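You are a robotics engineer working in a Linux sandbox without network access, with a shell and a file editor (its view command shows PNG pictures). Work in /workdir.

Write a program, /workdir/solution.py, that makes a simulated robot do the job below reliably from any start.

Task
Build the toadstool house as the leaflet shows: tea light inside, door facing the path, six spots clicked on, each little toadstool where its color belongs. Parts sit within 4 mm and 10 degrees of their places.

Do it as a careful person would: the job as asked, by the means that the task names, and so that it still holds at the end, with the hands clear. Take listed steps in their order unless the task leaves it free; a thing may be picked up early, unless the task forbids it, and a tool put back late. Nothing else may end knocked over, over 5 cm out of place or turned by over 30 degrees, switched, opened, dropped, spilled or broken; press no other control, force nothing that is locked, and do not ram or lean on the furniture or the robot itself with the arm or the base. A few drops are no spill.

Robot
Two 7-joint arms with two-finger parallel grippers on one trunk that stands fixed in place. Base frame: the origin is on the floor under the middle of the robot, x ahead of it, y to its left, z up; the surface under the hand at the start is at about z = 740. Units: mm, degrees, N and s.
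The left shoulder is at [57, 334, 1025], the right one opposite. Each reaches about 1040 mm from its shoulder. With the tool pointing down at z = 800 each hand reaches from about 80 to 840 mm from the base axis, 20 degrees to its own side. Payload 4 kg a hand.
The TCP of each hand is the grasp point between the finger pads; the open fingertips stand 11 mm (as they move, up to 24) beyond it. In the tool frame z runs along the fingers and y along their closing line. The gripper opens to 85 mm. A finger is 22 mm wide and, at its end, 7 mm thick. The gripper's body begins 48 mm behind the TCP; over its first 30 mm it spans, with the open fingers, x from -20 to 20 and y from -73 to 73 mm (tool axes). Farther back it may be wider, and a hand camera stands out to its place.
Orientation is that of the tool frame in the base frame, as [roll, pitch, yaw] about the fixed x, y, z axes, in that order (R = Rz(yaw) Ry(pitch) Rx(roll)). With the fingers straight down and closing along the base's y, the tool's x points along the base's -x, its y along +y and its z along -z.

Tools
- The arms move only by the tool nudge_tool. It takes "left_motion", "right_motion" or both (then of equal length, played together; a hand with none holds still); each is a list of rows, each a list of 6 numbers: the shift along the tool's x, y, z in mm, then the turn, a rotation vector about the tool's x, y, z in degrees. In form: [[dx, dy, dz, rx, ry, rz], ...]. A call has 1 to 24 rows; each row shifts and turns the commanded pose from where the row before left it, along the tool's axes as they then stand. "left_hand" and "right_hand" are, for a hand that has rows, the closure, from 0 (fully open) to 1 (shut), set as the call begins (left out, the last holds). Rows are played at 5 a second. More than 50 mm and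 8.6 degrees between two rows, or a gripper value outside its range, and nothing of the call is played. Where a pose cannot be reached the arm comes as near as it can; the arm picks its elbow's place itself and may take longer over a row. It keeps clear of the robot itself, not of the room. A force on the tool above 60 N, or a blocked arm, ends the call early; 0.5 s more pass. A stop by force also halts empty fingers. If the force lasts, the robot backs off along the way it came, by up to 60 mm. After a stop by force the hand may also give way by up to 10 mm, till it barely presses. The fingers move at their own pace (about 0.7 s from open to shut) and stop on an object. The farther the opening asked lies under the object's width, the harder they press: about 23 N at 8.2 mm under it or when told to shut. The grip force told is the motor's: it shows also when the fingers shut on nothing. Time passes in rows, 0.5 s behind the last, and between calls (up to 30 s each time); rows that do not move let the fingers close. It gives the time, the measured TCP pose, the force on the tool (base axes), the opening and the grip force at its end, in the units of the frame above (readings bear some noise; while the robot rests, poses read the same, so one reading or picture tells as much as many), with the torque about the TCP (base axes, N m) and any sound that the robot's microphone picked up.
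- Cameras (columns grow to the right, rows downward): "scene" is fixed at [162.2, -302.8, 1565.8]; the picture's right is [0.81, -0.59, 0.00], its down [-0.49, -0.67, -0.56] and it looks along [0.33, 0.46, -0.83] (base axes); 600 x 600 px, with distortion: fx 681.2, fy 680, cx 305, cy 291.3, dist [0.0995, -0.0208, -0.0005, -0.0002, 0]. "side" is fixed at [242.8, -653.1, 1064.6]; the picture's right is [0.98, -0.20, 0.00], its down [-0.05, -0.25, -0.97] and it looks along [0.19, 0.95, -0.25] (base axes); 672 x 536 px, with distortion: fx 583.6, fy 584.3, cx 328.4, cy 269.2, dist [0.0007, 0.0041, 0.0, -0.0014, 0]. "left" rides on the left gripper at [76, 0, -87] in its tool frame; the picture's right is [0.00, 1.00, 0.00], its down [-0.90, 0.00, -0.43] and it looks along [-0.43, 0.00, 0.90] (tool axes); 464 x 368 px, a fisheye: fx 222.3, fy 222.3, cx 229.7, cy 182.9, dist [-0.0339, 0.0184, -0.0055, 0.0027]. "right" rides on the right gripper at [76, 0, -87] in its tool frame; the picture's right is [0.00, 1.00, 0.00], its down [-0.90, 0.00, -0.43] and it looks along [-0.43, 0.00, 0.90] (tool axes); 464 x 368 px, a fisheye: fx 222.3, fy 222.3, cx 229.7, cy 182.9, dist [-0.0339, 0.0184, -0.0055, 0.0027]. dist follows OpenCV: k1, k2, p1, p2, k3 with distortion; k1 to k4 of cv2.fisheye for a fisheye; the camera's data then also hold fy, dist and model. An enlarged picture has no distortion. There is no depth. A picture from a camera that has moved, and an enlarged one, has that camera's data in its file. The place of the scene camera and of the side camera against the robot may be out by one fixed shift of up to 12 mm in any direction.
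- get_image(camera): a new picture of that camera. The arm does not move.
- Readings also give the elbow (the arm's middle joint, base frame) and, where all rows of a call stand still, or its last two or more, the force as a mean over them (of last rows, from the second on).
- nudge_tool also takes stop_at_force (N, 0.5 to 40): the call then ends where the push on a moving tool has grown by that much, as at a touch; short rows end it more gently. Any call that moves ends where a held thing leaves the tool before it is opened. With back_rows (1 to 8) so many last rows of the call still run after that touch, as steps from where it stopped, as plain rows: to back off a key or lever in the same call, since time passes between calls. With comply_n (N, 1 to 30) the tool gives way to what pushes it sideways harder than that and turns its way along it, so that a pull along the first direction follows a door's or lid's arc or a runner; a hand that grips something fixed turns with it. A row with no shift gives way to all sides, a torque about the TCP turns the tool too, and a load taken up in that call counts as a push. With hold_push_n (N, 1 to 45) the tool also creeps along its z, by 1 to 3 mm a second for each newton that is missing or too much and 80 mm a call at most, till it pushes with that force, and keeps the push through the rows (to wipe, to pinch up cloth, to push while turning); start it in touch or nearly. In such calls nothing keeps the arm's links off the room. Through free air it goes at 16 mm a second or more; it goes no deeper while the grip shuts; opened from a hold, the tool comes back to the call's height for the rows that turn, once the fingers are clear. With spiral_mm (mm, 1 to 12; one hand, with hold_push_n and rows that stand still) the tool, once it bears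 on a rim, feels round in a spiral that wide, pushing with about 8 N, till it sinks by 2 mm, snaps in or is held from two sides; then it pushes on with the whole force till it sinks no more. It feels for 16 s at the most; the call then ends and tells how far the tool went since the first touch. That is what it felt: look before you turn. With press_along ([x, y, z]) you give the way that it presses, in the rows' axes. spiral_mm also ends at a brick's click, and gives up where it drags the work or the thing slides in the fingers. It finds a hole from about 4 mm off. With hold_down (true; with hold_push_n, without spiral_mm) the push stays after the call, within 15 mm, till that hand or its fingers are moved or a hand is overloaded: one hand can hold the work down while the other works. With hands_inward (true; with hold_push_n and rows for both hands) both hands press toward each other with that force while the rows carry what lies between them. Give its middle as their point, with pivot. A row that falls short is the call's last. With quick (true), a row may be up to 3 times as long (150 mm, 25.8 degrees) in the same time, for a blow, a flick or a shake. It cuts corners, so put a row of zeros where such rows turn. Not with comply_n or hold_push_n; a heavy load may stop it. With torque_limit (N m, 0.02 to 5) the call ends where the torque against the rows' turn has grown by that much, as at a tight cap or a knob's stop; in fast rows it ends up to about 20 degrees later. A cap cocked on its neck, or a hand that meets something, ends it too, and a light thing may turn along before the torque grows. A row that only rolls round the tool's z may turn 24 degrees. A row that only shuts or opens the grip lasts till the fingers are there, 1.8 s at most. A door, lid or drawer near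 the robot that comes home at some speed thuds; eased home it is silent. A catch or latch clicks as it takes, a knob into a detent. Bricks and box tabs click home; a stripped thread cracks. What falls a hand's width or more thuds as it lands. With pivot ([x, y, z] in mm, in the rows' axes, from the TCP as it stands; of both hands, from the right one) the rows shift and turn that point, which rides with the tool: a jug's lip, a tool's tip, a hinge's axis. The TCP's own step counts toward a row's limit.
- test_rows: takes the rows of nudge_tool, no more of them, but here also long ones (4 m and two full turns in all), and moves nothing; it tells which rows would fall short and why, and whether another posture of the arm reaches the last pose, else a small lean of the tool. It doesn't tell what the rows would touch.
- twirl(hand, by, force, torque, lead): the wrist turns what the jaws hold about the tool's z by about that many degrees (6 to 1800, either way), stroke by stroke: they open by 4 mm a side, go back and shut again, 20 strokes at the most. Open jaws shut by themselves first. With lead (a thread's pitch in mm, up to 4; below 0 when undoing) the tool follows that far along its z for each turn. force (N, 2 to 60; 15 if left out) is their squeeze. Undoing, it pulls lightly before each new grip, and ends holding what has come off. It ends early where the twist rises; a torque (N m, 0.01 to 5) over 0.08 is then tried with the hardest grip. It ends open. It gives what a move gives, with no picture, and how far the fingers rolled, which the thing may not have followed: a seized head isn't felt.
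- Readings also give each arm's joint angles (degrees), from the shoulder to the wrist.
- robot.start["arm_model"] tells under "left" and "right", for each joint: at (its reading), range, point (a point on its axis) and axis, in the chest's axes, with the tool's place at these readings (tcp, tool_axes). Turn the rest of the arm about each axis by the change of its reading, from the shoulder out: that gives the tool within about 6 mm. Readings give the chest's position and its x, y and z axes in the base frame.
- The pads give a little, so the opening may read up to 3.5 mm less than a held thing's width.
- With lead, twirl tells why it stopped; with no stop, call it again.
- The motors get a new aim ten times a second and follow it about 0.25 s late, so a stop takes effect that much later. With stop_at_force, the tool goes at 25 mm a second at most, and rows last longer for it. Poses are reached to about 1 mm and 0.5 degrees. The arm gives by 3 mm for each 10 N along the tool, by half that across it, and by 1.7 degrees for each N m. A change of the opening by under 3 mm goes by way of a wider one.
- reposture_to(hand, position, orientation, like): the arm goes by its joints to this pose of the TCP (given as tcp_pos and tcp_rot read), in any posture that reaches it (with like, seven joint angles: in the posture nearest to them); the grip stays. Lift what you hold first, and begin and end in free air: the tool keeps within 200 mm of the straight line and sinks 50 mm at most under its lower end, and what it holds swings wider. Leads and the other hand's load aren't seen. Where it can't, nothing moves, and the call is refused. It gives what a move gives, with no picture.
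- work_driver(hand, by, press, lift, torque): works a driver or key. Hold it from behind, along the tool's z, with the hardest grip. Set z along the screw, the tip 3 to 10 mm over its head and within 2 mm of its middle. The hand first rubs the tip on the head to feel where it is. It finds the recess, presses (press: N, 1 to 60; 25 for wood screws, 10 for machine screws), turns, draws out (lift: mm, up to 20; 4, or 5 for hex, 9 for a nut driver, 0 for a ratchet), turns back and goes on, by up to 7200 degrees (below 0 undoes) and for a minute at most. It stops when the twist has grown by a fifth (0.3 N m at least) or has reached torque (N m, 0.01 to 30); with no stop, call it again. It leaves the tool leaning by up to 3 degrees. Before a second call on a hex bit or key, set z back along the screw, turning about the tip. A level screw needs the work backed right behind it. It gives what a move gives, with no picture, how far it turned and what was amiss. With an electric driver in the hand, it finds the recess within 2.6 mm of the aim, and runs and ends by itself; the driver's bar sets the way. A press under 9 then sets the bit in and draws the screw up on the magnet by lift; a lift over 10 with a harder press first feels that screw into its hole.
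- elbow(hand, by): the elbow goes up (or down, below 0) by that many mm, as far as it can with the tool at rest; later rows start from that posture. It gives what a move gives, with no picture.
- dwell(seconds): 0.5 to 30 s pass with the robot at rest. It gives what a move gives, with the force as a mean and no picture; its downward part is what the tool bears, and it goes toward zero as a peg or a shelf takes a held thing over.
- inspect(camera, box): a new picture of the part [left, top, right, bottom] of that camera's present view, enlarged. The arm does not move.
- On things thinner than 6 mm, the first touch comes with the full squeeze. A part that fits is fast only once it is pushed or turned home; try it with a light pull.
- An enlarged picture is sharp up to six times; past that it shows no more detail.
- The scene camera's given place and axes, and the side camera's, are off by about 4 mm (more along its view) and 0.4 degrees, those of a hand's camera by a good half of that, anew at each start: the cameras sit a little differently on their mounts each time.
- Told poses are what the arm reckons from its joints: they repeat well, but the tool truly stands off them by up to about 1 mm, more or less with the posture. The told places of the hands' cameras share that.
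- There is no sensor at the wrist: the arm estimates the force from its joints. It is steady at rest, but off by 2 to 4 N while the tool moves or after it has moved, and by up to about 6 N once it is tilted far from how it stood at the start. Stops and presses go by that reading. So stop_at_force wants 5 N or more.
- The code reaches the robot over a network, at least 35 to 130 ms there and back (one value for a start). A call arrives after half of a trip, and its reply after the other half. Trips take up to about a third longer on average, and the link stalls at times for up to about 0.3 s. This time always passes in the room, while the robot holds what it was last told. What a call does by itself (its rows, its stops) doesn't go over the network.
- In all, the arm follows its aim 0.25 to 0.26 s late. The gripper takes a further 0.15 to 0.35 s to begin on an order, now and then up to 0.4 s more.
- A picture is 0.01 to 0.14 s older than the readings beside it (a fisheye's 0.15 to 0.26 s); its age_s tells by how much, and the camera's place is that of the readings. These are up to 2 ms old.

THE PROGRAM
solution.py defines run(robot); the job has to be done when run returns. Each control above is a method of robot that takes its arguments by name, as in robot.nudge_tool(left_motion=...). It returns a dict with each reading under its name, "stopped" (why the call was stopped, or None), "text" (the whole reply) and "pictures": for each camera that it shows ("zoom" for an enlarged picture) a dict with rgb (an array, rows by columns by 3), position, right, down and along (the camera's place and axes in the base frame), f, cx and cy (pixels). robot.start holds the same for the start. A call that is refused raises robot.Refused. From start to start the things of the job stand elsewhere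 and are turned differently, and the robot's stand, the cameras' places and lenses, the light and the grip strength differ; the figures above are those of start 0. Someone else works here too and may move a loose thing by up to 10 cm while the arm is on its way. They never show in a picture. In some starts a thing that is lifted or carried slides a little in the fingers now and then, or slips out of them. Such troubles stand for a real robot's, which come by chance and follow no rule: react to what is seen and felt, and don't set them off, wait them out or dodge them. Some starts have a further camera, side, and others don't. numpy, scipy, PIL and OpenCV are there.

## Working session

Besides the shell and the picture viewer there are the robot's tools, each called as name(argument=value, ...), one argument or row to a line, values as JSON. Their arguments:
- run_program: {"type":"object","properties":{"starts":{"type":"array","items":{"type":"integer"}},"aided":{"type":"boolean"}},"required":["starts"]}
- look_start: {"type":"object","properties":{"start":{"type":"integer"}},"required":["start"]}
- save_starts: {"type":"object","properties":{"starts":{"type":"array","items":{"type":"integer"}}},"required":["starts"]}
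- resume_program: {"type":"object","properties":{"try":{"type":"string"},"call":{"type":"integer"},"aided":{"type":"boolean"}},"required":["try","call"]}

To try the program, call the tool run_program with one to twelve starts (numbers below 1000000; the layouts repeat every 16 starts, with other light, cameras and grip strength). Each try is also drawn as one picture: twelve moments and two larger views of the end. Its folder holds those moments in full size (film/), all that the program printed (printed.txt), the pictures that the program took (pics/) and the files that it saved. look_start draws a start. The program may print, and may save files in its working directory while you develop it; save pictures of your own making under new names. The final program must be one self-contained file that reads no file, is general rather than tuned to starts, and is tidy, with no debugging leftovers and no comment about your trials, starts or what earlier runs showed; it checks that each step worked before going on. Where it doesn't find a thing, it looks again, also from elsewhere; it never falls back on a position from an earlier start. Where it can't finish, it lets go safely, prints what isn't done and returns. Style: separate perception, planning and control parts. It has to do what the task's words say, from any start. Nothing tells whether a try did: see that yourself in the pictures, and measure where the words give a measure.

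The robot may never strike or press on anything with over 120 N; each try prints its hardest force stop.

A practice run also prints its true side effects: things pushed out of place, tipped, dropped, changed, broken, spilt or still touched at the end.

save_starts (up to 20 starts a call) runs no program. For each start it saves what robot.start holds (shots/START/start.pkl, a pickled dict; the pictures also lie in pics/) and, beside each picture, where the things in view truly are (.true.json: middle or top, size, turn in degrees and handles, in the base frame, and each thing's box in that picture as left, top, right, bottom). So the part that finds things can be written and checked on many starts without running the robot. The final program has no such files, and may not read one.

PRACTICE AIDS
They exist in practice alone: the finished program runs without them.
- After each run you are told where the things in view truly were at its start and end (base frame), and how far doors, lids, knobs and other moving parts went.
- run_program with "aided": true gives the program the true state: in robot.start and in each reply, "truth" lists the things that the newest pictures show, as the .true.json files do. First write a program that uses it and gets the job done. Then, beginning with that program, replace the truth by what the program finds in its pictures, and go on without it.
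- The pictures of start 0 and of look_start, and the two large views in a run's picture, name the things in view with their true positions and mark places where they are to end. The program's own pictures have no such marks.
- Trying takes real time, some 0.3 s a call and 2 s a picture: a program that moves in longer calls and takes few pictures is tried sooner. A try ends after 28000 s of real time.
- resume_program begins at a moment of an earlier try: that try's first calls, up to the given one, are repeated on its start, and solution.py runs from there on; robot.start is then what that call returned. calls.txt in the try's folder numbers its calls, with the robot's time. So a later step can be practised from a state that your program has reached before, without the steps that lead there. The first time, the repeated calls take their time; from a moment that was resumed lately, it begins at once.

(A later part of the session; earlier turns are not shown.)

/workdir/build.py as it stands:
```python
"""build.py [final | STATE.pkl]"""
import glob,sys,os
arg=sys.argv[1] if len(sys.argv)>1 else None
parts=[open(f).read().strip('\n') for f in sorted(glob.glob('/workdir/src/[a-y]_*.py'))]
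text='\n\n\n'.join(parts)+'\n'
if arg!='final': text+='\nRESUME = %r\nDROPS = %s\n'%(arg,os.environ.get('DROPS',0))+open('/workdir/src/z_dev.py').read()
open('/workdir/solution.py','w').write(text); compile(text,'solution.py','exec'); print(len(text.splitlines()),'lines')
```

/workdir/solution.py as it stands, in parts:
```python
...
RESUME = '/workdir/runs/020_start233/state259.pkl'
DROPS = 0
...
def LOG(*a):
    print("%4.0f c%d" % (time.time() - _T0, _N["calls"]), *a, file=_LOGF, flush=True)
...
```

```bash
cd /workdir; cat src/f_control.py src/z_dev.py
```

```text
# =============================================================================
# Control: moving the arms, gripping, pressing and taking pictures
# =============================================================================

SHOULDERS = {"left": (57, 334, 0), "right": (57, -334, 0)}      # in the chest's frame
STROKE = 85.7                   # the opening that a closure of 0 stands for
PAD_GIVE = 2                    # how far a held part sinks into the two pads
TOUCH = 8.0                     # the force that counts as a touch
USUAL_POSTURE = (0, 30, 0, 85, 0, 75, 0)        # joint angles with the elbow up, all far from their ends


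class Setback(Exception):
    """Something went otherwise than planned, so the robot has to take stock."""


class OutOfReach(Setback):
    """An arm could not get to a pose."""

    def __init__(self, arm, goal):
        super().__init__(f"the {arm.side} arm fell short")
        self.arm, self.goal = arm, goal


class Lost(Setback):
    """A part has gone astray near a known place."""

    def __init__(self, kind, place, how):
        super().__init__(f"the {kind.name} {how}")
        self.kind, self.place = kind, place


@dataclass
class Load:
    """A part in the fingers."""
    thing: Thing
    grasp: Grasp
    in_hand: np.ndarray         # its pose in the hand as last seen
    expected: np.ndarray        # and as taken, or as seen after it last slid
    slid: bool = False


def rows_through(poses):
    steps = [inverse(a) @ b for a, b in zip(poses, poses[1:])]
    return [[*map(float, step[:3, 3]), *map(float, turn_vector(step))] for step in steps]


class Arm:
    """One arm with its fingers and its camera."""

    def __init__(self, robot, side, readings):
        self.robot, self.side, self.readings = robot, side, readings
        self.shoulder = readings["chest position"] + np.dot(SHOULDERS[side], readings["chest axes"])
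        self.home = pose(DOWN, (330, 1.6 * self.shoulder[1], 1050))
        self.fisheye = robot.get_image(camera=side)["pictures"][side]
        axes = Rotation.from_matrix(np.transpose([self.fisheye[axis] for axis in ("right", "down", "along")]))
        self.lens = Lens(inverse(self.hand) @ pose(axes.as_matrix(), self.fisheye["position"]))
        self.aim = self.hand    # the commanded pose, which each move reaches with a small chance error
        self.fixes = 1          # how many readings have gone into the aim
        self.parked = False
        self.load = None
        self.sounds = ""
        self.refused = []       # poses that the arm could not take, or in which it got no hold

    @property
    def hand(self):
        rotation = Rotation.from_euler("xyz", self.readings[self.side + "_tcp_rot"], degrees=True)
        return pose(rotation.as_matrix(), self.readings[self.side + "_tcp_pos"])

    @property
    def width(self):
        return self.readings[self.side + "_width"]

    @property
    def twisted(self):
        """Whether the shoulder, or the wrist of an empty hand, has flipped, so that joints soon reach their ends."""
        swing, raising, twist, _, forearm_roll = self.readings[self.side + "_joint angles"][:5]
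        return raising < 0 or max(abs(swing), abs(twist)) > 125 or abs(forearm_roll) > 100 and not self.load

    def outline(self, opening=None):
        """Points that cover the hand and its load, in the hand's frame."""
        widths = sorted(map(round, (self.width, opening or self.width)))
        points = hand_points(*widths)[0]
        if self.load:
            skin = self.load.thing.kind.shape.skin
            points = np.vstack([points, apply(self.load.in_hand, skin[::len(skin) // 3000 + 1])])
        return points

    def command(self, tool, **arguments):
        try:
            return getattr(self.robot, tool)(**arguments)
        except self.robot.Refused as refusal:
            raise Setback(f"{tool} was refused: {refusal}") from refusal

    def play(self, poses, opening=None, **options):
        """Takes the hand through poses; returns why it stopped before their end, if it did."""
        if opening is not None:
            options[self.side + "_hand"] = float(np.clip(1 - opening / STROKE, 0, 1))
        for first in range(0, len(poses), 24):
            way = [self.aim, *poses[first:first + 24]]
            reply = self.command("nudge_tool", **{self.side + "_motion": rows_through(way)}, **options)
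            self.readings.update(reply)
            self.sounds += str(reply.get("heard", ""))
            self.aim = way[-1]
            if reply["stopped"]:
                self.aim, self.fixes = self.hand, 1
                break
        self.check_load()
        return reply["stopped"]

    def check_load(self):
        if self.load and (self.width < max(1.2, self.load.grasp.width - 12)
                          or "left the tool" in str(self.readings["stopped"])):
            kind, self.load = self.load.thing.kind, None
            raise Lost(kind, self.hand[:2, 3], "slipped out of the fingers")

    def reposture(self):
        """Goes home by the joints and into the usual posture, if the robot finds a way."""
        angles = Rotation.from_matrix(self.home[:3, :3]).as_euler("xyz", degrees=True)
        with contextlib.suppress(self.robot.Refused):
            self.readings.update(self.robot.reposture_to(hand=self.side, position=self.home[:3, 3].tolist(),
                                                         orientation=angles.tolist(), like=list(USUAL_POSTURE)))
        self.aim, self.fixes = self.hand, 1
        self.check_load()

    def follow(self, poses, opening=None, pace=40.0):
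        """Moves through free air."""
        for way in (poses, poses[-1:]):
            stopped = self.play(paced([self.aim, *way, way[-1]], pace, 8)[1:], opening)
            if stopped:
                raise Setback(f"the {self.side} arm {stopped}")
            error = inverse(self.aim) @ self.hand
            if max(gap_between(self.aim, self.hand)) < 3:
                self.fixes = min(self.fixes + 1, 4)
                self.aim = self.aim @ small_motion(np.r_[error[:3, 3], turn_vector(error)] / self.fixes)
                return
            self.aim, self.fixes = self.hand, 1
        raise OutOfReach(self, poses[-1])

    def feel_to(self, goal, force=TOUCH, pace=5.0):
        """Moves slowly; returns whether a touch stopped it."""
        return bool(self.play([*paced([self.aim, goal], pace, 4)[1:], goal], stop_at_force=force))

    def set_fingers(self, opening):
        self.play([self.aim] * 4, opening)

    def withdraw(self, retreat=None):
        """Takes the open fingers off a part, along their faces and then up."""
        clear = shifted(self.aim, upward_retreat(self.aim) if retreat is None else retreat)
        self.follow([clear, shifted(clear, Z * (HOVER - RETREAT))], pace=12)

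    def reaches(self, poses):
        """Whether the arm can go through these poses, one after the other."""
        way = [self.aim]
        for goal in poses:
            way += straight_path(self.shoulder, way[-1], goal, 250, 45)[1:]
        reply = self.command("test_rows", **{self.side + "_motion": rows_through(way)[:24]})
        return "fall short" not in reply["text"]

    def look(self, point, radius):
        """An enlarged picture of what lies within the radius of a point."""
        hand, camera = self.hand, self.fisheye
        local = apply(inverse(hand @ self.lens.mount), point)
        angle = np.radians(angle_between(local, Z))
        spread = angle * np.polyval([*camera["dist"][::-1], 1], angle ** 2)
        centre = camera["f"] * spread * unit(local[:2]) + (camera["cx"], camera["cy"])
        half = max(34, camera["f"] * np.arctan(radius / np.linalg.norm(local)))
        size = np.array(camera["rgb"].shape[1::-1])
        centre = np.clip(centre, 20, size - 20)
        box = np.round([*np.maximum(centre - half, 0), *np.minimum(centre + half, size)]).astype(int)
        picture = self.command("inspect", camera=self.side, box=box.tolist())["pictures"]["zoom"]
        return View(picture, self.lens, hand, [(hand_shape(max(0, round(self.width) - PAD_GIVE)), hand)])


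class Mover:
    """Takes one hand at a time over the table, clear of all that is known to stand there."""

    def __init__(self, robot, world):
        readings = dict(robot.start)
        self.arms = [Arm(robot, side, readings) for side in SHOULDERS]
        self.world = world

    def travel(self, arm, goal, opening=None):
        self.make_way(arm)
        arm.parked = False
        self.go(arm, goal, opening)

    def go(self, arm, goal, opening=None):
        """Moves over the obstacles; an arm that is twisted or falls short starts anew from its usual posture."""
        if not arm.twisted:
            with contextlib.suppress(OutOfReach):
                return self.follow_path(arm, goal, opening)
        self.untwist(arm)
        self.follow_path(arm, goal, opening)

    def follow_path(self, arm, goal, opening=None):
        way = Obstacles(self.world).path(arm.shoulder, arm.aim, goal, arm.outline(opening), arm.load is not None)
        arm.follow(way, opening, 20 if arm.load else 40)

    def untwist(self, arm):
        """Takes an arm up, or else home, and from there into its usual posture; returns whether it is in that."""
        def above_all():
            return arm.hand[2, 3] > arm.home[2, 3] - 80

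        for goal in (shifted(arm.aim, Z * max(arm.home[2, 3] - arm.aim[2, 3], 0)), arm.home):
            if not above_all():
                with contextlib.suppress(OutOfReach):
                    self.follow_path(arm, goal)
        if above_all():
            arm.reposture()
        return not arm.twisted

    def forget_refusals(self):
        for arm in self.arms:
            arm.refused.clear()

    def make_way(self, arm):
        for other in self.arms:
            if other is not arm:
                self.park(other)

    def park(self, arm):
        if not arm.parked:
            self.go(arm, arm.home)
            arm.parked = True

    def cleared(self, arm, goal):
        """The pose, raised as far as the hand and its load need to be free."""
        return shifted(goal, Z * max(0, Obstacles(self.world).lift_needed(goal, arm.outline(), 12, 8)))


# ---- dev hooks ----
import sys, pickle, time, os, traceback
np.set_printoptions(precision=2, suppress=True, linewidth=200)
_T0 = time.time(); _N = dict(calls=0, fit=0); _LOGF = open("log.txt", "w"); _FITS = []
def LOG(*a):
    print("%4.0f c%d" % (time.time() - _T0, _N["calls"]), *a, file=_LOGF, flush=True)
_NAMES = {id(k.shape): k.name for k in (BASE, RACK, *PARTS)}
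def _body(b):
    return (_NAMES.get(id(b[0])) or next(w for w in range(90) if len(b[0].solids) == 8 and abs(b[0].solids[0].rings[1, 0, 1] - w / 2) < .01), b[1])
def _pack(v):
    return dict(png=cv2.imencode(".png", v.rgb)[1], f=v.f, centre=v.centre, hand=v.hand, mount=v.lens.mount, table=v.lens.table, screens=[_body(b) for b in v.screens])
_CHAIN = {}
class _Robot:
    def __init__(s, r): s.r, s.start, s.Refused = r, r.start, r.Refused
    def __getattr__(s, name):
        def call(**k):
            _N["calls"] += 1
            r = getattr(s.r, name)(**k)
            side = "left" if "left_motion" in k else "right"
            if name == "nudge_tool":
                opt = {a: round(b, 2) if isinstance(b, float) else b for a, b in k.items() if "motion" not in a}
                extra = [a + ": " + str(r[a]).replace("the force on the tool changed by as much as was asked; the commanded pose now lies on the row's line, as far along as the tool got", "TOUCH") for a in r if a not in ("text", "pictures", "clock", "truth") and not a.startswith(("left_", "right_", "chest")) and r[a] and not isinstance(r[a], list) and not a.startswith("stopped in")]
                H = pose(Rotation.from_euler("xyz", r[side + "_tcp_rot"], degrees=True).as_matrix(), r[side + "_tcp_pos"])
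                C = _CHAIN.get(side)
                for row in k[side + "_motion"] if C is not None else (): C = C @ small_motion(np.array(row))
                C = _CHAIN[side] = H if C is None or r["stopped"] else C
                extra.append("chain %s %s" % (np.round(H[:3, 3] - C[:3, 3], 1), np.round(turn_vector(H @ inverse(C)), 1)))
                LOG("  ", side[0], len(k[side + "_motion"]), opt, np.array(r[side + "_tcp_pos"]), "J", np.round(r[side + "_joint angles"]).astype(int), "w", r[side + "_width"], "F", np.array(r[side + "_force"]), *extra)
            if name == "reposture_to": LOG("   REPOSTURE", k["hand"], r["stopped"], np.array(r[k["hand"] + "_tcp_pos"]), np.round(r[k["hand"] + "_joint angles"])); _CHAIN.pop(k["hand"], None)
            if name == "test_rows" and "short" in r["text"]: LOG("   test", r["text"][:300])
            return r
        return call
def _wrap(cls, name, before=None, after=None):
    f = getattr(cls, name)
    def g(*a, **k):
        if before: before(*a, **k)
        r = f(*a, **k)
        if after: after(r, *a, **k)
        return r
    setattr(cls, name, g)
_fit_edges = fit_edges; _CTX = [None]
def _record(views, shape, frame, spread, axes, others, fit, **more):
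    ax = pose(at=frame[:3, 3]) if axes is None else axes
    d = inverse(ax) @ fit.frame @ inverse(frame) @ ax
    _N["fit"] += 1
    LOG("   fit%d" % _N["fit"], _CTX[0], _NAMES.get(id(shape)), "sup %.2f n %d" % (fit.support, fit.samples), d[:3, 3], turn_vector(d))
    with open("fits.pkl", "ab") as f:
        pickle.dump(dict(n=_N["fit"], ctx=_CTX[0], views=[_pack(v) for v in views], kind=_NAMES.get(id(shape)), frame=frame, spread=spread, axes=axes, others=[_body(b) for b in others], fit=fit.frame, support=fit.support, **more), f)
def fit_edges(views, shape, frame, spread, axes=None, others=()):
    fit = _fit_edges(views, shape, frame, spread, axes, others)
    if _CTX[0] and _CTX[0] != "load": _record(views, shape, frame, spread, axes, others, fit)
    return fit
_fit_held = fit_held
def fit_held(view, kind, frame, pivot):
    fit = _fit_held(view, kind, frame, pivot)
    _record([view], kind.shape, frame, None, pose(view.hand[:3, :3], apply(frame, pivot)), (), fit, pivot=pivot)
    return fit
for _n in [n for n in dir(Scout) if n.startswith("sight_")]:
    _wrap(Scout, _n, lambda *a, _n=_n, **k: _CTX.__setitem__(0, _n[6:]), lambda *a, **k: _CTX.__setitem__(0, None))
Scout.sight_load = staticmethod(Scout.sight_load)
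_LAST = {}
_wrap(Arm, "look", None, lambda v, *a, **k: _LAST.__setitem__("view", v))
def _located(r, scout, arm, thing, *a, **k):
    _N["fit"] += 1; old = _LAST["frame"]
    LOG("   fit%d" % _N["fit"], "locate", thing.kind.name, r, "q %.2f rest %d" % (thing.quality, thing.rest), thing.middle, thing.frame[:3, 3] - old[:3, 3], "%.1f" % gap_between(old, thing.frame)[1])
    with open("fits.pkl", "ab") as f:
        pickle.dump(dict(n=_N["fit"], ctx="locate", views=[_pack(_LAST["view"])], kind=thing.kind.name, frame=old, others=[_body(b) for b in scout.world.bodies(thing.middle, 80, thing)], fit=thing.frame, support=thing.quality), f)
_wrap(Scout, "locate", lambda s, arm, thing, *a, **k: (_LAST.__setitem__("frame", thing.frame), _CTX.__setitem__(0, None)), _located)
_wrap(Arm, "follow", None, lambda r, arm, poses, *a, **k: max(gap_between(arm.hand, poses[-1])) > 1.2 and LOG("      err", arm.hand[:3, 3] - poses[-1][:3, 3], "%.2f" % gap_between(arm.hand, poses[-1])[1]))
_wrap(Builder, "press_home", None, lambda r, b, arm, step, goal: LOG("   PRESS", r, arm.hand[:3, 3] - goal[:3, 3], arm.sounds))
_wrap(Arm, "feel_to", None, lambda r, arm, goal, *a, **k: r and LOG("      left", arm.hand[:3, 3] - goal[:3, 3], "%.2f" % gap_between(arm.hand, goal)[1]))
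_calibrate = calibrate
def calibrate(lens, *a):
    r = _calibrate(lens, *a); LOG("calibrated", "arm", r[1]); return r
def _dump_views(views, *a, **k):
    pickle.dump([_pack(v) for v in views], open("sweep%d.pkl" % _N["calls"], "wb"))
_wrap(Scout, "sweep", None, _dump_views)
_wrap(Scout, "find_parts", None, lambda r, s, *a: LOG("parts", [(t.kind.name[:6], round(float(t.quality), 2), t.rest, *map(int, t.middle[:2])) for t in s.world.things if not t.built]))
def _desc(p):
    a, b = p.taking, p.leaving
    return "%s cost %.0f (w%.0f g%.0f tilt %.0f/%.0f open %.0f/%.0f) to %s" % (p.arm.side, p.cost, p.grasp.width, p.grasp.cost, angle_between(a[:3, 2], -Z), angle_between(b[:3, 2], -Z), p.opening - p.grasp.width, p.release - p.grasp.width, "RESCUE" if p.goal is None else p.goal[:3, 3])
_wrap(Builder, "take", lambda b, thing, p: LOG("take", thing.kind.name, _desc(p)))
_wrap(Builder, "set_down", lambda b, arm, goal=None: LOG("SETDOWN", goal is not None))
_recognise = World.recognise
def _rec(w, views, kind, xy, reach, without=None):
    t0 = time.process_time(); t = _recognise(w, views, kind, xy, reach, without); _N["fit"] += 1
    LOG("   fit%d" % _N["fit"], "examine", kind.name, xy, reach, "q %.2f rest %d" % (t.quality, t.rest), t.middle, "lean %.0f" % lean_of(t.frame), "%.0fs" % (time.process_time() - t0))
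    with open("fits.pkl", "ab") as f:
        pickle.dump(dict(n=_N["fit"], ctx="examine", views=[_pack(v) for v in views], kind=kind.name, xy=xy, reach=reach, frame=t.frame, others=[_body(b) for b in w.bodies(xy, 200)], fit=t.frame, support=t.quality,
                         things=[(o.kind.name, o.frame, o.rest, o.quality, o.built) for o in w.things], clutter=w.clutter.astype(np.float16)), f)
    return t
World.recognise = _rec
_follow = Arm.follow; _DROP = dict(rng=None, step=-1, at=None)
def _follow_dropping(arm, poses, opening=None, pace=40.0):
    if DROPS and arm.load and _DROP["at"] is not None and len(poses) > 8:
        way = paced([arm.aim, *poses], pace, 8)[1:]; xy = np.array([p[:2, 3] for p in way])
        moving = np.flatnonzero(np.linalg.norm(xy - xy[0], axis=1) > 15)
        if len(moving) > 2:
            k = moving[int(_DROP["at"] * (len(moving) - 1))]; _DROP["at"] = None; kind = arm.load.thing.kind; w = arm.width
            arm.play(way[:max(1, k - 2)]); arm.load = None; arm.play((way[max(1, k - 2):] + [way[-1]] * 3)[:4], w + 25)
            LOG("DROP", kind.name, way[k][:3, 3]); raise Lost(kind, way[k][:2, 3], "was dropped on purpose")
    return _follow(arm, poses, opening, pace)
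Arm.follow = _follow_dropping
def _maybe_drop(b, step):
    _DROP["rng"] = _DROP["rng"] or np.random.default_rng(int(abs(b.mover.arms[0].lens.mount[2, 3]) * 1e6))
    _DROP["at"] = _DROP["rng"].random() ** 0.7 if _DROP["rng"].random() < DROPS * (0.6 if step.kind is SPOT else 1) else None
_wrap(Builder, "attempt", _maybe_drop)
def _maybe_shift(b, step, transfer):
    if DROPS and step is b.steps[0] and not _DROP.get("shifted") and _DROP["rng"].random() < 0.6:
        _DROP["shifted"] = True; base = b.world.of(BASE)[0]; d = turn(Z * _DROP["rng"].uniform(0, 360)) @ X * _DROP["rng"].uniform(4, 70)
        base.frame = shifted(base.frame, d); transfer.goal = shifted(transfer.goal, d); LOG("SETBACK record of the base shifted", d)
_wrap(Builder, "insert", _maybe_shift)
def print(*a, _p=print, **k):
    _p(*a, **k)
    if not k and sys.exc_info()[0] and not issubclass(sys.exc_info()[0], Setback): LOG(traceback.format_exc())
def _reviewed(views, scout, xy, radius):
    if radius == 150:
        w = scout.world; cv2.imwrite("house.png", np.hstack([cv2.resize(v.rgb[..., ::-1], (464, 464)) for v in views]))
        LOG("REVIEW", [(t.kind.name[:5], round(float(w.refined(views, t, (1, 2), w.bodies(t.middle, 80, t)).quality), 2)) for t in w.things if t.built])
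_wrap(Scout, "views_round", None, _reviewed)
_KINDS = {k.name: k for k in (BASE, RACK, *PARTS)}
def _snapshot(b, step):
    LOG("STEP", b.steps.index(step), step.kind.name)
    pickle.dump(dict(clutter=b.world.clutter, edge=b.world.edge, things=[(t.kind.name, t.frame, t.rest, t.quality, t.built) for t in b.world.things], todo=len(b.undone()), done={b.steps.index(s): b.world.things.index(t) for s, t in b.done.items()},
                     arms=[(a.lens.mount, a.lens.table, a.parked, a.refused) for a in b.mover.arms]), open("state%d.pkl" % _N["calls"], "wb"))
_wrap(Builder, "build", _snapshot)
_wrap(Builder, "adopt", None, lambda r, b, step: r and LOG("ADOPTED", step.kind.name))
_setback_init = Setback.__init__
def _setback(s, *a): LOG("SETBACK", *a); _setback_init(s, *a)
Setback.__init__ = _setback
def run(robot):
    b = Builder(_Robot(robot))
    if RESUME and robot.start["clock"] > 1:
        s = pickle.load(open(RESUME, "rb")); b.world.clutter, b.world.edge = s["clutter"], s.get("edge", 270)
        b.scout.surveyed, b.in_doubt = True, False
        b.world.things = [Thing(_KINDS[n], *r) for n, *r in s["things"]]
        b.done = {b.steps[k]: b.world.things[j] for k, j in s["done"].items()}
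        for a, (m, t, p, r) in zip(b.mover.arms, s["arms"]): a.lens.mount, a.lens.table, a.parked, a.refused = m, t, p, r
    try: b.work()
    except Exception:
        LOG(traceback.format_exc()); print(traceback.format_exc()[-600:])
    print("time %.0f calls %d" % (time.time() - _T0, _N["calls"]))
```

```bash
cd /workdir; cp -r src src_bak_022; python3 build.py final; python3 exp/lint.py; wc -l solution.py; grep -c "RESUME\|DROPS\|LOG(" solution.py; OMP_NUM_THREADS=1 timeout 500 python3 exp/smoke.py 20 | tail -15
```

```text
2384 lines
[('fit_edges', 46), ('poses_by_colour', 41), ('insert', 32)]
['__init__', '__init__']
2384 solution.py
0
Setback: the garden base is not in sight.
Setback: inspect was refused: camera off.
Setback: inspect was refused: camera off.
Setback: inspect was refused: camera off.
Setback: inspect was refused: camera off.
Setback: inspect was refused: camera off.
Setback: inspect was refused: camera off.
Setback: inspect was refused: camera off.
Setback: inspect was refused: camera off.
Setback: inspect was refused: camera off.
Setback: inspect was refused: camera off.
Setback: inspect was refused: camera off.
Not done: tea light, wall, window, window, door, roof, spot, spot, spot, spot, spot, spot, chimney, purple toadstool, yellow toadstool, orange toadstool, fence, fence
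returned after 7s
```

run_program(
  starts=[240,241,242,243,244,245,246,247,248,249],
  aided=false,
)

```text
start 240: the program ran to its end; ended at 1499 s after 803 calls; force stops 0; side effects: none; picture: runs/022_start240/film.png
truly, at the start (base frame, mm): garden base middle [480.0, 150.0, 751.0], turned -90.0 degrees; battery tea light middle [461.0, 310.0, 758.0], turned -100.0 degrees; house wall middle [354.0, 361.0, 771.0], turned -166.0 degrees; door panel middle [441.0, -52.0, 776.0], turned -86.0 degrees; window panel middle [651.0, -41.0, 757.0], turned -60.0 degrees; window panel middle [303.0, 41.0, 757.0], turned 139.0 degrees; toadstool roof middle [605.0, 386.0, 768.0], turned 9.0 degrees; chimney middle [358.0, -165.0, 761.0], turned 1.0 degrees; little toadstool middle [353.0, -66.0, 763.0], turned 25.0 degrees; little toadstool middle [656.0, 100.0, 760.0], turned 149.0 degrees; little toadstool middle [621.0, 7.0, 758.0], turned 101.0 degrees; picket fence middle [513.0, -73.0, 772.0], turned -86.0 degrees; picket fence middle [519.0, -160.0, 772.0], turned -86.0 degrees; roof spot middle [293.0, -63.0, 746.0], turned 32.0 degrees; roof spot middle [316.0, 148.0, 746.0], turned -88.0 degrees; roof spot middle [287.0, -106.0, 746.0], turned -59.0 degrees
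truly, at the end (base frame, mm): garden base middle [480.0, 149.0, 751.0], turned -90.0 degrees; battery tea light middle [510.0, 149.0, 770.0], turned -70.0 degrees; house wall middle [511.0, 149.0, 783.0], turned -90.0 degrees; door panel middle [480.0, 150.0, 787.0], turned -90.0 degrees; window panel middle [495.0, 123.0, 797.0], turned -30.0 degrees; window panel middle [495.0, 176.0, 797.0], turned -150.0 degrees; toadstool roof middle [511.0, 149.0, 836.0], turned -30.0 degrees; chimney middle [512.0, 149.0, 870.0], turned -8.0 degrees; little toadstool middle [510.0, 242.0, 775.0], turned 175.0 degrees; little toadstool middle [522.0, 57.0, 772.0], turned 149.0 degrees; little toadstool middle [466.0, 61.0, 770.0], turned 40.0 degrees; picket fence middle [429.0, 157.0, 761.0], turned -109.0 degrees; picket fence middle [410.0, 200.0, 774.0], turned 92.0 degrees; roof spot middle [544.0, 167.0, 851.0], turned 32.0 degrees; roof spot middle [479.0, 167.0, 851.0], turned -73.0 degrees; roof spot middle [512.0, 186.0, 851.0], turned -70.0 degrees
Setback: the roof slipped out of the fingers.
Setback: the fence slipped out of the fingers.
Setback: the left arm fell short.
Setback: no way was found to put in the fence.
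Setback: no way was found to put in the fence.
Setback: no way was found to put in the fence.
Setback: no way was found to put in the fence.
Not done: fence

start 241: the program ran to its end; ended at 932 s after 532 calls; force stops 0; side effects: none; picture: runs/022_start241/film.png
truly, at the start (base frame, mm): garden base middle [544.0, 206.0, 751.0], turned -10.0 degrees; battery tea light middle [528.0, 492.0, 758.0], turned -178.0 degrees; house wall middle [501.0, 404.0, 771.0], turned 160.0 degrees; door panel middle [563.0, 27.0, 776.0], turned -90.0 degrees; window panel middle [433.0, -121.0, 757.0], turned 57.0 degrees; window panel middle [529.0, -35.0, 767.0], turned 77.0 degrees; toadstool roof middle [657.0, 473.0, 768.0], turned 27.0 degrees; chimney middle [435.0, 37.0, 761.0], turned -48.0 degrees; little toadstool middle [815.0, -92.0, 763.0], turned -119.0 degrees; little toadstool middle [675.0, -58.0, 770.0], turned -143.0 degrees; little toadstool middle [734.0, 80.0, 758.0], turned 180.0 degrees; picket fence middle [634.0, 2.0, 772.0], turned -90.0 degrees; picket fence middle [634.0, -86.0, 772.0], turned -90.0 degrees; roof spot middle [579.0, -156.0, 746.0], turned 3.0 degrees; roof spot middle [466.0, -22.0, 746.0], turned 128.0 degrees; roof spot middle [483.0, -164.0, 746.0], turned 88.0 degrees
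truly, at the end (base frame, mm): garden base middle [541.0, 188.0, 751.0], turned -10.0 degrees; battery tea light middle [546.0, 218.0, 770.0], turned 112.0 degrees; house wall middle [546.0, 217.0, 783.0], turned -10.0 degrees; door panel middle [541.0, 187.0, 787.0], turned -11.0 degrees; window panel middle [570.0, 197.0, 797.0], turned 50.0 degrees; window panel middle [518.0, 207.0, 797.0], turned -70.0 degrees; toadstool roof middle [547.0, 217.0, 836.0], turned -10.0 degrees; chimney middle [547.0, 217.0, 870.0], turned -30.0 degrees; little toadstool middle [455.0, 234.0, 775.0], turned -162.0 degrees; little toadstool middle [640.0, 213.0, 772.0], turned -134.0 degrees; little toadstool middle [626.0, 159.0, 770.0], turned 169.0 degrees; picket fence middle [578.0, 111.0, 774.0], turned 170.0 degrees; picket fence middle [480.0, 129.0, 774.0], turned 170.0 degrees; roof spot middle [523.0, 189.0, 851.0], turned -52.0 degrees; roof spot middle [583.0, 210.0, 851.0], turned 135.0 degrees; roof spot middle [534.0, 252.0, 851.0], turned 78.0 degrees
Setback: the garden base is not where it was.
The house is built.

start 242: the program ran to its end; ended at 731 s after 435 calls; force stops 0; side effects: none; picture: runs/022_start242/film.png
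truly, at the start (base frame, mm): garden base middle [558.0, 106.0, 751.0], turned 89.0 degrees; battery tea light middle [442.0, 406.0, 758.0], turned 44.0 degrees; house wall middle [429.0, 311.0, 771.0], turned -4.0 degrees; door panel middle [435.0, -61.0, 776.0], turned -91.0 degrees; window panel middle [465.0, -252.0, 757.0], turned 102.0 degrees; window panel middle [664.0, -115.0, 757.0], turned 22.0 degrees; toadstool roof middle [611.0, 346.0, 768.0], turned -52.0 degrees; chimney middle [385.0, 114.0, 761.0], turned -46.0 degrees; little toadstool middle [344.0, -167.0, 763.0], turned 96.0 degrees; little toadstool middle [299.0, -53.0, 760.0], turned -12.0 degrees; little toadstool middle [291.0, -179.0, 758.0], turned -42.0 degrees; picket fence middle [505.0, -88.0, 772.0], turned -91.0 degrees; picket fence middle [503.0, -176.0, 772.0], turned -91.0 degrees; roof spot middle [354.0, -243.0, 746.0], turned -2.0 degrees; roof spot middle [356.0, 171.0, 746.0], turned 124.0 degrees; roof spot middle [429.0, -272.0, 746.0], turned -63.0 degrees
truly, at the end (base frame, mm): garden base middle [558.0, 106.0, 751.0], turned 89.0 degrees; battery tea light middle [528.0, 106.0, 770.0], turned 72.0 degrees; house wall middle [529.0, 107.0, 783.0], turned 89.0 degrees; door panel middle [559.0, 106.0, 787.0], turned 89.0 degrees; window panel middle [545.0, 133.0, 797.0], turned 149.0 degrees; window panel middle [544.0, 80.0, 797.0], turned 29.0 degrees; toadstool roof middle [529.0, 106.0, 836.0], turned -91.0 degrees; chimney middle [530.0, 106.0, 870.0], turned -47.0 degrees; little toadstool middle [525.0, 15.0, 775.0], turned 65.0 degrees; little toadstool middle [519.0, 199.0, 772.0], turned 32.0 degrees; little toadstool middle [574.0, 194.0, 770.0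], turned 31.0 degrees; picket fence middle [627.0, 55.0, 774.0], turned -91.0 degrees; picket fence middle [630.0, 155.0, 774.0], turned -91.0 degrees; roof spot middle [561.0, 87.0, 851.0], turned 43.0 degrees; roof spot middle [528.0, 69.0, 851.0], turned 77.0 degrees; roof spot middle [562.0, 124.0, 851.0], turned 41.0 degrees
The house is built.

start 243: the program ran to its end; ended at 892 s after 500 calls; force stops 0; side effects: none; picture: runs/022_start243/film.png
truly, at the start (base frame, mm): garden base middle [571.0, 247.0, 751.0], turned -86.0 degrees; battery tea light middle [338.0, 464.0, 758.0], turned 42.0 degrees; house wall middle [385.0, 380.0, 771.0], turned -3.0 degrees; door panel middle [515.0, 79.0, 776.0], turned -90.0 degrees; window panel middle [719.0, 170.0, 757.0], turned -29.0 degrees; window panel middle [430.0, 155.0, 757.0], turned -155.0 degrees; toadstool roof middle [601.0, 486.0, 768.0], turned -43.0 degrees; chimney middle [338.0, 119.0, 761.0], turned -147.0 degrees; little toadstool middle [722.0, 45.0, 763.0], turned -58.0 degrees; little toadstool middle [373.0, 58.0, 760.0], turned -98.0 degrees; little toadstool middle [737.0, -94.0, 758.0], turned -50.0 degrees; picket fence middle [585.0, 54.0, 772.0], turned -90.0 degrees; picket fence middle [585.0, -34.0, 772.0], turned -90.0 degrees; roof spot middle [390.0, -71.0, 746.0], turned 101.0 degrees; roof spot middle [323.0, -13.0, 746.0], turned 38.0 degrees; roof spot middle [438.0, 11.0, 746.0], turned 121.0 degrees
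truly, at the end (base frame, mm): garden base middle [571.0, 246.0, 751.0], turned -86.0 degrees; battery tea light middle [601.0, 249.0, 770.0], turned -30.0 degrees; house wall middle [601.0, 248.0, 783.0], turned -86.0 degrees; door panel middle [571.0, 246.0, 787.0], turned -86.0 degrees; window panel middle [584.0, 273.0, 797.0], turned -145.0 degrees; window panel middle [588.0, 221.0, 797.0], turned -26.0 degrees; toadstool roof middle [602.0, 248.0, 836.0], turned -26.0 degrees; chimney middle [603.0, 247.0, 870.0], turned -143.0 degrees; little toadstool middle [594.0, 340.0, 775.0], turned -100.0 degrees; little toadstool middle [620.0, 157.0, 772.0], turned -123.0 degrees; little toadstool middle [563.0, 158.0, 770.0], turned -1.0 degrees; picket fence middle [498.0, 291.0, 774.0], turned -86.0 degrees; picket fence middle [505.0, 191.0, 774.0], turned -86.0 degrees; roof spot middle [569.0, 264.0, 851.0], turned 78.0 degrees; roof spot middle [633.0, 269.0, 851.0], turned 106.0 degrees; roof spot middle [605.0, 211.0, 851.0], turned 95.0 degrees
Setback: the spot slipped out of the fingers.
The house is built.

start 244: the program ran to its end; ended at 772 s after 448 calls; force stops 0; side effects: none; picture: runs/022_start244/film.png
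truly, at the start (base frame, mm): garden base middle [504.0, 67.0, 751.0], turned -4.0 degrees; battery tea light middle [537.0, 229.0, 758.0], turned 178.0 degrees; house wall middle [455.0, 319.0, 771.0], turned 149.0 degrees; door panel middle [603.0, -88.0, 776.0], turned -89.0 degrees; window panel middle [657.0, 71.0, 757.0], turned -76.0 degrees; window panel middle [447.0, -168.0, 757.0], turned 84.0 degrees; toadstool roof middle [692.0, 289.0, 768.0], turned 70.0 degrees; chimney middle [493.0, -217.0, 761.0], turned 130.0 degrees; little toadstool middle [698.0, -5.0, 763.0], turned -39.0 degrees; little toadstool middle [500.0, -160.0, 760.0], turned -31.0 degrees; little toadstool middle [777.0, 41.0, 758.0], turned -94.0 degrees; picket fence middle [674.0, -113.0, 772.0], turned -89.0 degrees; picket fence middle [675.0, -201.0, 772.0], turned -89.0 degrees; roof spot middle [485.0, -278.0, 746.0], turned 21.0 degrees; roof spot middle [402.0, -211.0, 746.0], turned 29.0 degrees; roof spot middle [410.0, -276.0, 746.0], turned 144.0 degrees
truly, at the end (base frame, mm): garden base middle [504.0, 67.0, 751.0], turned -4.0 degrees; battery tea light middle [506.0, 96.0, 770.0], turned 175.0 degrees; house wall middle [507.0, 97.0, 783.0], turned -5.0 degrees; door panel middle [503.0, 66.0, 787.0], turned -5.0 degrees; window panel middle [532.0, 78.0, 797.0], turned 54.0 degrees; window panel middle [479.0, 84.0, 797.0], turned -65.0 degrees; toadstool roof middle [507.0, 97.0, 836.0], turned 54.0 degrees; chimney middle [508.0, 97.0, 870.0], turned 153.0 degrees; little toadstool middle [415.0, 104.0, 775.0], turned -42.0 degrees; little toadstool middle [600.0, 102.0, 772.0], turned -36.0 degrees; little toadstool middle [591.0, 47.0, 770.0], turned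 6.0 degrees; picket fence middle [549.0, -6.0, 774.0], turned -4.0 degrees; picket fence middle [448.0, 1.0, 774.0], turned -4.0 degrees; roof spot middle [471.0, 101.0, 851.0], turned -46.0 degrees; roof spot middle [529.0, 126.0, 851.0], turned -6.0 degrees; roof spot middle [485.0, 67.0, 851.0], turned 122.0 degrees
The house is built.

start 245: the program ran to its end; ended at 862 s after 479 calls; force stops 0; side effects: none; picture: runs/022_start245/film.png
truly, at the start (base frame, mm): garden base middle [589.0, 109.0, 751.0], turned 81.0 degrees; battery tea light middle [372.0, 74.0, 758.0], turned 147.0 degrees; house wall middle [331.0, 284.0, 771.0], turned -117.0 degrees; door panel middle [465.0, -71.0, 776.0], turned -90.0 degrees; window panel middle [393.0, -166.0, 752.0], turned 87.0 degrees; window panel middle [290.0, -40.0, 757.0], turned -38.0 degrees; toadstool roof middle [553.0, 342.0, 768.0], turned -65.0 degrees; chimney middle [380.0, -282.0, 761.0], turned 159.0 degrees; little toadstool middle [582.0, -96.0, 773.0], turned 0.0 degrees; little toadstool middle [412.0, 179.0, 760.0], turned 42.0 degrees; little toadstool middle [426.0, -21.0, 758.0], turned -8.0 degrees; picket fence middle [535.0, -96.0, 772.0], turned -90.0 degrees; picket fence middle [535.0, -184.0, 772.0], turned -90.0 degrees; roof spot middle [341.0, -121.0, 746.0], turned -94.0 degrees; roof spot middle [647.0, -269.0, 746.0], turned 25.0 degrees; roof spot middle [396.0, -272.0, 746.0], turned -77.0 degrees
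truly, at the end (base frame, mm): garden base middle [589.0, 109.0, 751.0], turned 81.0 degrees; battery tea light middle [560.0, 114.0, 770.0], turned 151.0 degrees; house wall middle [560.0, 114.0, 783.0], turned 81.0 degrees; door panel middle [591.0, 109.0, 787.0], turned 81.0 degrees; window panel middle [572.0, 86.0, 797.0], turned 21.0 degrees; window panel middle [580.0, 138.0, 797.0], turned 141.0 degrees; toadstool roof middle [561.0, 114.0, 836.0], turned -99.0 degrees; chimney middle [562.0, 114.0, 870.0], turned -134.0 degrees; little toadstool middle [545.0, 23.0, 775.0], turned -84.0 degrees; little toadstool middle [563.0, 207.0, 772.0], turned 91.0 degrees; little toadstool middle [618.0, 194.0, 770.0], turned 73.0 degrees; picket fence middle [667.0, 148.0, 774.0], turned -99.0 degrees; picket fence middle [651.0, 49.0, 774.0], turned -100.0 degrees; roof spot middle [532.0, 137.0, 851.0], turned -57.0 degrees; roof spot middle [590.0, 91.0, 851.0], turned -14.0 degrees; roof spot middle [596.0, 127.0, 851.0], turned -54.0 degrees
The house is built.

start 246: the program ran to its end; ended at 917 s after 481 calls; force stops 0; side effects: none; picture: runs/022_start246/film.png
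truly, at the start (base frame, mm): garden base middle [659.0, 193.0, 751.0], turned -94.0 degrees; battery tea light middle [593.0, 516.0, 758.0], turned -18.0 degrees; house wall middle [506.0, 437.0, 771.0], turned -113.0 degrees; door panel middle [615.0, 29.0, 776.0], turned -90.0 degrees; window panel middle [437.0, -104.0, 746.0], turned -179.0 degrees; window panel middle [535.0, -128.0, 757.0], turned -24.0 degrees; toadstool roof middle [743.0, 426.0, 768.0], turned 128.0 degrees; chimney middle [481.0, 2.0, 761.0], turned -176.0 degrees; little toadstool middle [628.0, -148.0, 763.0], turned 27.0 degrees; little toadstool middle [837.0, 169.0, 760.0], turned -55.0 degrees; little toadstool middle [472.0, 73.0, 758.0], turned -70.0 degrees; picket fence middle [685.0, 4.0, 772.0], turned -90.0 degrees; picket fence middle [685.0, -84.0, 772.0], turned -90.0 degrees; roof spot middle [539.0, -85.0, 746.0], turned -147.0 degrees; roof spot middle [443.0, -61.0, 746.0], turned 15.0 degrees; roof spot middle [494.0, -162.0, 746.0], turned 68.0 degrees
truly, at the end (base frame, mm): garden base middle [659.0, 193.0, 751.0], turned -94.0 degrees; battery tea light middle [689.0, 190.0, 770.0], turned -113.0 degrees; house wall middle [689.0, 190.0, 783.0], turned -94.0 degrees; door panel middle [659.0, 192.0, 787.0], turned -94.0 degrees; window panel middle [676.0, 218.0, 797.0], turned -154.0 degrees; window panel middle [672.0, 165.0, 797.0], turned -34.0 degrees; toadstool roof middle [690.0, 190.0, 836.0], turned 146.0 degrees; chimney middle [691.0, 190.0, 870.0], turned -179.0 degrees; little toadstool middle [696.0, 282.0, 775.0], turned 9.0 degrees; little toadstool middle [695.0, 98.0, 772.0], turned 14.0 degrees; little toadstool middle [639.0, 106.0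, 770.0], turned -151.0 degrees; picket fence middle [593.0, 248.0, 774.0], turned -94.0 degrees; picket fence middle [586.0, 148.0, 774.0], turned -94.0 degrees; roof spot middle [723.0, 206.0, 851.0], turned -90.0 degrees; roof spot middle [721.0, 169.0, 851.0], turned 41.0 degrees; roof spot middle [659.0, 211.0, 851.0], turned 94.0 degrees
The house is built.

start 247: the program ran to its end; ended at 827 s after 483 calls; force stops 0; side effects: none; picture: runs/022_start247/film.png
truly, at the start (base frame, mm): garden base middle [393.0, 254.0, 751.0], turned 88.0 degrees; battery tea light middle [659.0, 351.0, 758.0], turned -133.0 degrees; house wall middle [350.0, 471.0, 771.0], turned 57.0 degrees; door panel middle [465.0, 79.0, 776.0], turned -90.0 degrees; window panel middle [561.0, 148.0, 757.0], turned 110.0 degrees; window panel middle [377.0, 51.0, 757.0], turned 88.0 degrees; toadstool roof middle [607.0, 516.0, 768.0], turned -21.0 degrees; chimney middle [584.0, 201.0, 761.0], turned 63.0 degrees; little toadstool middle [311.0, -115.0, 763.0], turned 52.0 degrees; little toadstool middle [498.0, -100.0, 760.0], turned 48.0 degrees; little toadstool middle [391.0, -56.0, 758.0], turned -35.0 degrees; picket fence middle [535.0, 54.0, 772.0], turned -90.0 degrees; picket fence middle [535.0, -34.0, 772.0], turned -90.0 degrees; roof spot middle [339.0, 89.0, 746.0], turned -96.0 degrees; roof spot middle [286.0, -64.0, 746.0], turned -34.0 degrees; roof spot middle [427.0, -108.0, 746.0], turned 131.0 degrees
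truly, at the end (base frame, mm): garden base middle [393.0, 254.0, 751.0], turned 88.0 degrees; battery tea light middle [364.0, 255.0, 770.0], turned -104.0 degrees; house wall middle [364.0, 255.0, 783.0], turned 88.0 degrees; door panel middle [395.0, 254.0, 787.0], turned 88.0 degrees; window panel middle [381.0, 281.0, 797.0], turned 148.0 degrees; window panel middle [379.0, 228.0, 797.0], turned 28.0 degrees; toadstool roof middle [365.0, 255.0, 836.0], turned -32.0 degrees; chimney middle [366.0, 255.0, 870.0], turned 61.0 degrees; little toadstool middle [361.0, 163.0, 775.0], turned 77.0 degrees; little toadstool middle [354.0, 348.0, 772.0], turned 62.0 degrees; little toadstool middle [411.0, 342.0, 770.0], turned 24.0 degrees; picket fence middle [464.0, 302.0, 774.0], turned -92.0 degrees; picket fence middle [462.0, 202.0, 774.0], turned -92.0 degrees; roof spot middle [334.0, 275.0, 851.0], turned -69.0 degrees; roof spot middle [332.0, 238.0, 851.0], turned 41.0 degrees; roof spot middle [364.0, 218.0, 851.0], turned 113.0 degrees
Setback: the orange toadstool slipped out of the fingers.
The house is built.

start 248: the program ran to its end; ended at 758 s after 434 calls; force stops 0; side effects: none; picture: runs/022_start248/film.png
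truly, at the start (base frame, mm): garden base middle [480.0, 86.0, 751.0], turned -89.0 degrees; battery tea light middle [639.0, 206.0, 758.0], turned 94.0 degrees; house wall middle [317.0, 20.0, 771.0], turned -167.0 degrees; door panel middle [465.0, -71.0, 776.0], turned -90.0 degrees; window panel middle [623.0, 36.0, 757.0], turned -96.0 degrees; window panel middle [329.0, -82.0, 757.0], turned 121.0 degrees; toadstool roof middle [528.0, 361.0, 768.0], turned 76.0 degrees; chimney middle [680.0, -178.0, 761.0], turned 38.0 degrees; little toadstool middle [756.0, -163.0, 763.0], turned -74.0 degrees; little toadstool middle [412.0, -274.0, 760.0], turned 0.0 degrees; little toadstool middle [377.0, -140.0, 758.0], turned -113.0 degrees; picket fence middle [535.0, -96.0, 772.0], turned -90.0 degrees; picket fence middle [535.0, -184.0, 772.0], turned -90.0 degrees; roof spot middle [338.0, -191.0, 746.0], turned 87.0 degrees; roof spot middle [292.0, -226.0, 746.0], turned -93.0 degrees; roof spot middle [337.0, -275.0, 746.0], turned 76.0 degrees
truly, at the end (base frame, mm): garden base middle [480.0, 86.0, 751.0], turned -89.0 degrees; battery tea light middle [511.0, 86.0, 770.0], turned 95.0 degrees; house wall middle [511.0, 87.0, 783.0], turned -90.0 degrees; door panel middle [480.0, 86.0, 787.0], turned -90.0 degrees; window panel middle [496.0, 60.0, 797.0], turned -30.0 degrees; window panel middle [496.0, 112.0, 797.0], turned -149.0 degrees; toadstool roof middle [512.0, 87.0, 836.0], turned 90.0 degrees; chimney middle [512.0, 87.0, 870.0], turned 37.0 degrees; little toadstool middle [510.0, 179.0, 775.0], turned -16.0 degrees; little toadstool middle [524.0, -5.0, 772.0], turned -34.0 degrees; little toadstool middle [468.0, -2.0, 770.0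], turned -66.0 degrees; picket fence middle [412.0, 35.0, 774.0], turned -89.0 degrees; picket fence middle [410.0, 136.0, 774.0], turned -89.0 degrees; roof spot middle [544.0, 68.0, 851.0], turned 131.0 degrees; roof spot middle [544.0, 105.0, 851.0], turned -31.0 degrees; roof spot middle [512.0, 124.0, 851.0], turned 75.0 degrees
The house is built.

start 249: the program ran to its end; ended at 803 s after 473 calls; force stops 0; side effects: none; picture: runs/022_start249/film.png
truly, at the start (base frame, mm): garden base middle [683.0, 213.0, 751.0], turned -97.0 degrees; battery tea light middle [430.0, 470.0, 758.0], turned -169.0 degrees; house wall middle [469.0, 363.0, 771.0], turned 173.0 degrees; door panel middle [565.0, 29.0, 776.0], turned -90.0 degrees; window panel middle [451.0, -143.0, 757.0], turned -44.0 degrees; window panel middle [622.0, 77.0, 746.0], turned 179.0 degrees; toadstool roof middle [635.0, 446.0, 768.0], turned 50.0 degrees; chimney middle [466.0, 56.0, 761.0], turned -155.0 degrees; little toadstool middle [818.0, -106.0, 763.0], turned -45.0 degrees; little toadstool middle [424.0, 186.0, 760.0], turned 122.0 degrees; little toadstool middle [758.0, -6.0, 758.0], turned 84.0 degrees; picket fence middle [635.0, 4.0, 772.0], turned -90.0 degrees; picket fence middle [635.0, -84.0, 772.0], turned -90.0 degrees; roof spot middle [479.0, -60.0, 746.0], turned 161.0 degrees; roof spot middle [595.0, -169.0, 746.0], turned 146.0 degrees; roof spot middle [411.0, 16.0, 746.0], turned 0.0 degrees
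truly, at the end (base frame, mm): garden base middle [683.0, 213.0, 751.0], turned -97.0 degrees; battery tea light middle [714.0, 209.0, 770.0], turned 126.0 degrees; house wall middle [714.0, 209.0, 783.0], turned -97.0 degrees; door panel middle [684.0, 213.0, 787.0], turned -97.0 degrees; window panel middle [696.0, 185.0, 797.0], turned -37.0 degrees; window panel middle [702.0, 237.0, 797.0], turned -157.0 degrees; toadstool roof middle [715.0, 210.0, 836.0], turned 23.0 degrees; chimney middle [715.0, 210.0, 870.0], turned -146.0 degrees; little toadstool middle [725.0, 301.0, 775.0], turned -115.0 degrees; little toadstool middle [714.0, 116.0, 772.0], turned 127.0 degrees; little toadstool middle [659.0, 127.0, 770.0], turned 177.0 degrees; picket fence middle [620.0, 271.0, 774.0], turned -97.0 degrees; picket fence middle [608.0, 172.0, 774.0], turned 83.0 degrees; roof spot middle [744.0, 187.0, 851.0], turned -176.0 degrees; roof spot middle [685.0, 232.0, 851.0], turned -161.0 degrees; roof spot middle [749.0, 224.0, 851.0], turned 38.0 degrees
The house is built.
```

```bash
cd /workdir; ls runs/022_start240 runs/022_start240/film; ls runs/022_start240/pics | wc -l; ls runs/022_start240/pics | tail -8; grep -n "" runs/022_start240/calls.txt | sed -n '470,530p' | cut -c1-200
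```

```text
runs/022_start240:
calls.txt
film
film.png
pics
printed.txt
solution.py

runs/022_start240/film:
00_0s.png
01_38s.png
02_109s.png
03_195s.png
04_271s.png
05_378s.png
06_472s.png
07_652s.png
08_920s.png
09_1146s.png
10_1340s.png
11_1499s.png
600
850_zoom.json
850_zoom.png
852_zoom.json
852_zoom.png
854_zoom.json
854_zoom.png
856_zoom.json
856_zoom.png
470:470 791.0 s nudge_tool
471:471 795.2 s nudge_tool
472:472 798.2 s nudge_tool
473:473 798.4 s inspect
474:474 801.1 s nudge_tool
475:475 801.1 s inspect
476:476 803.5 s nudge_tool
477:477 803.6 s inspect
478:478 806.1 s nudge_tool
479:479 806.2 s inspect
480:480 808.5 s nudge_tool
481:481 808.6 s inspect
482:482 811.1 s nudge_tool
483:483 811.2 s inspect
484:484 813.5 s nudge_tool
485:485 813.6 s inspect
486:486 816.1 s nudge_tool
487:487 816.2 s inspect
488:488 818.6 s nudge_tool
489:489 818.6 s inspect
490:490 823.6 s nudge_tool
491:491 826.7 s nudge_tool
492:492 826.8 s inspect
493:493 829.5 s nudge_tool
494:494 829.6 s inspect
495:495 831.9 s nudge_tool
496:496 832.0 s inspect
497:497 834.4 s nudge_tool
498:498 834.4 s inspect
499:499 836.8 s nudge_tool
500:500 836.9 s inspect
501:501 839.4 s nudge_tool
502:502 839.5 s inspect
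503:503 842.0 s nudge_tool
504:504 842.1 s inspect
505:505 844.6 s nudge_tool
506:506 844.7 s inspect
507:507 847.1 s nudge_tool
508:508 847.1 s inspect
509:509 873.6 s nudge_tool
510:510 873.7 s inspect
511:511 877.5 s nudge_tool
512:512 877.6 s inspect
513:513 881.5 s nudge_tool
514:514 881.6 s inspect
515:515 885.1 s nudge_tool
516:516 885.2 s inspect
517:517 901.1 s test_rows
518:518 905.6 s nudge_tool
519:519 905.7 s inspect
520:520 906.5 s test_rows
521:521 907.6 s nudge_tool
522:522 909.8 s nudge_tool
523:523 911.8 s nudge_tool
524:524 913.4 s nudge_tool
525:525 919.5 s nudge_tool
526:526 920.2 s nudge_tool
527:527 920.3 s inspect
528:528 920.5 s inspect
529:529 922.4 s nudge_tool
530:530 923.2 s nudge_tool
```

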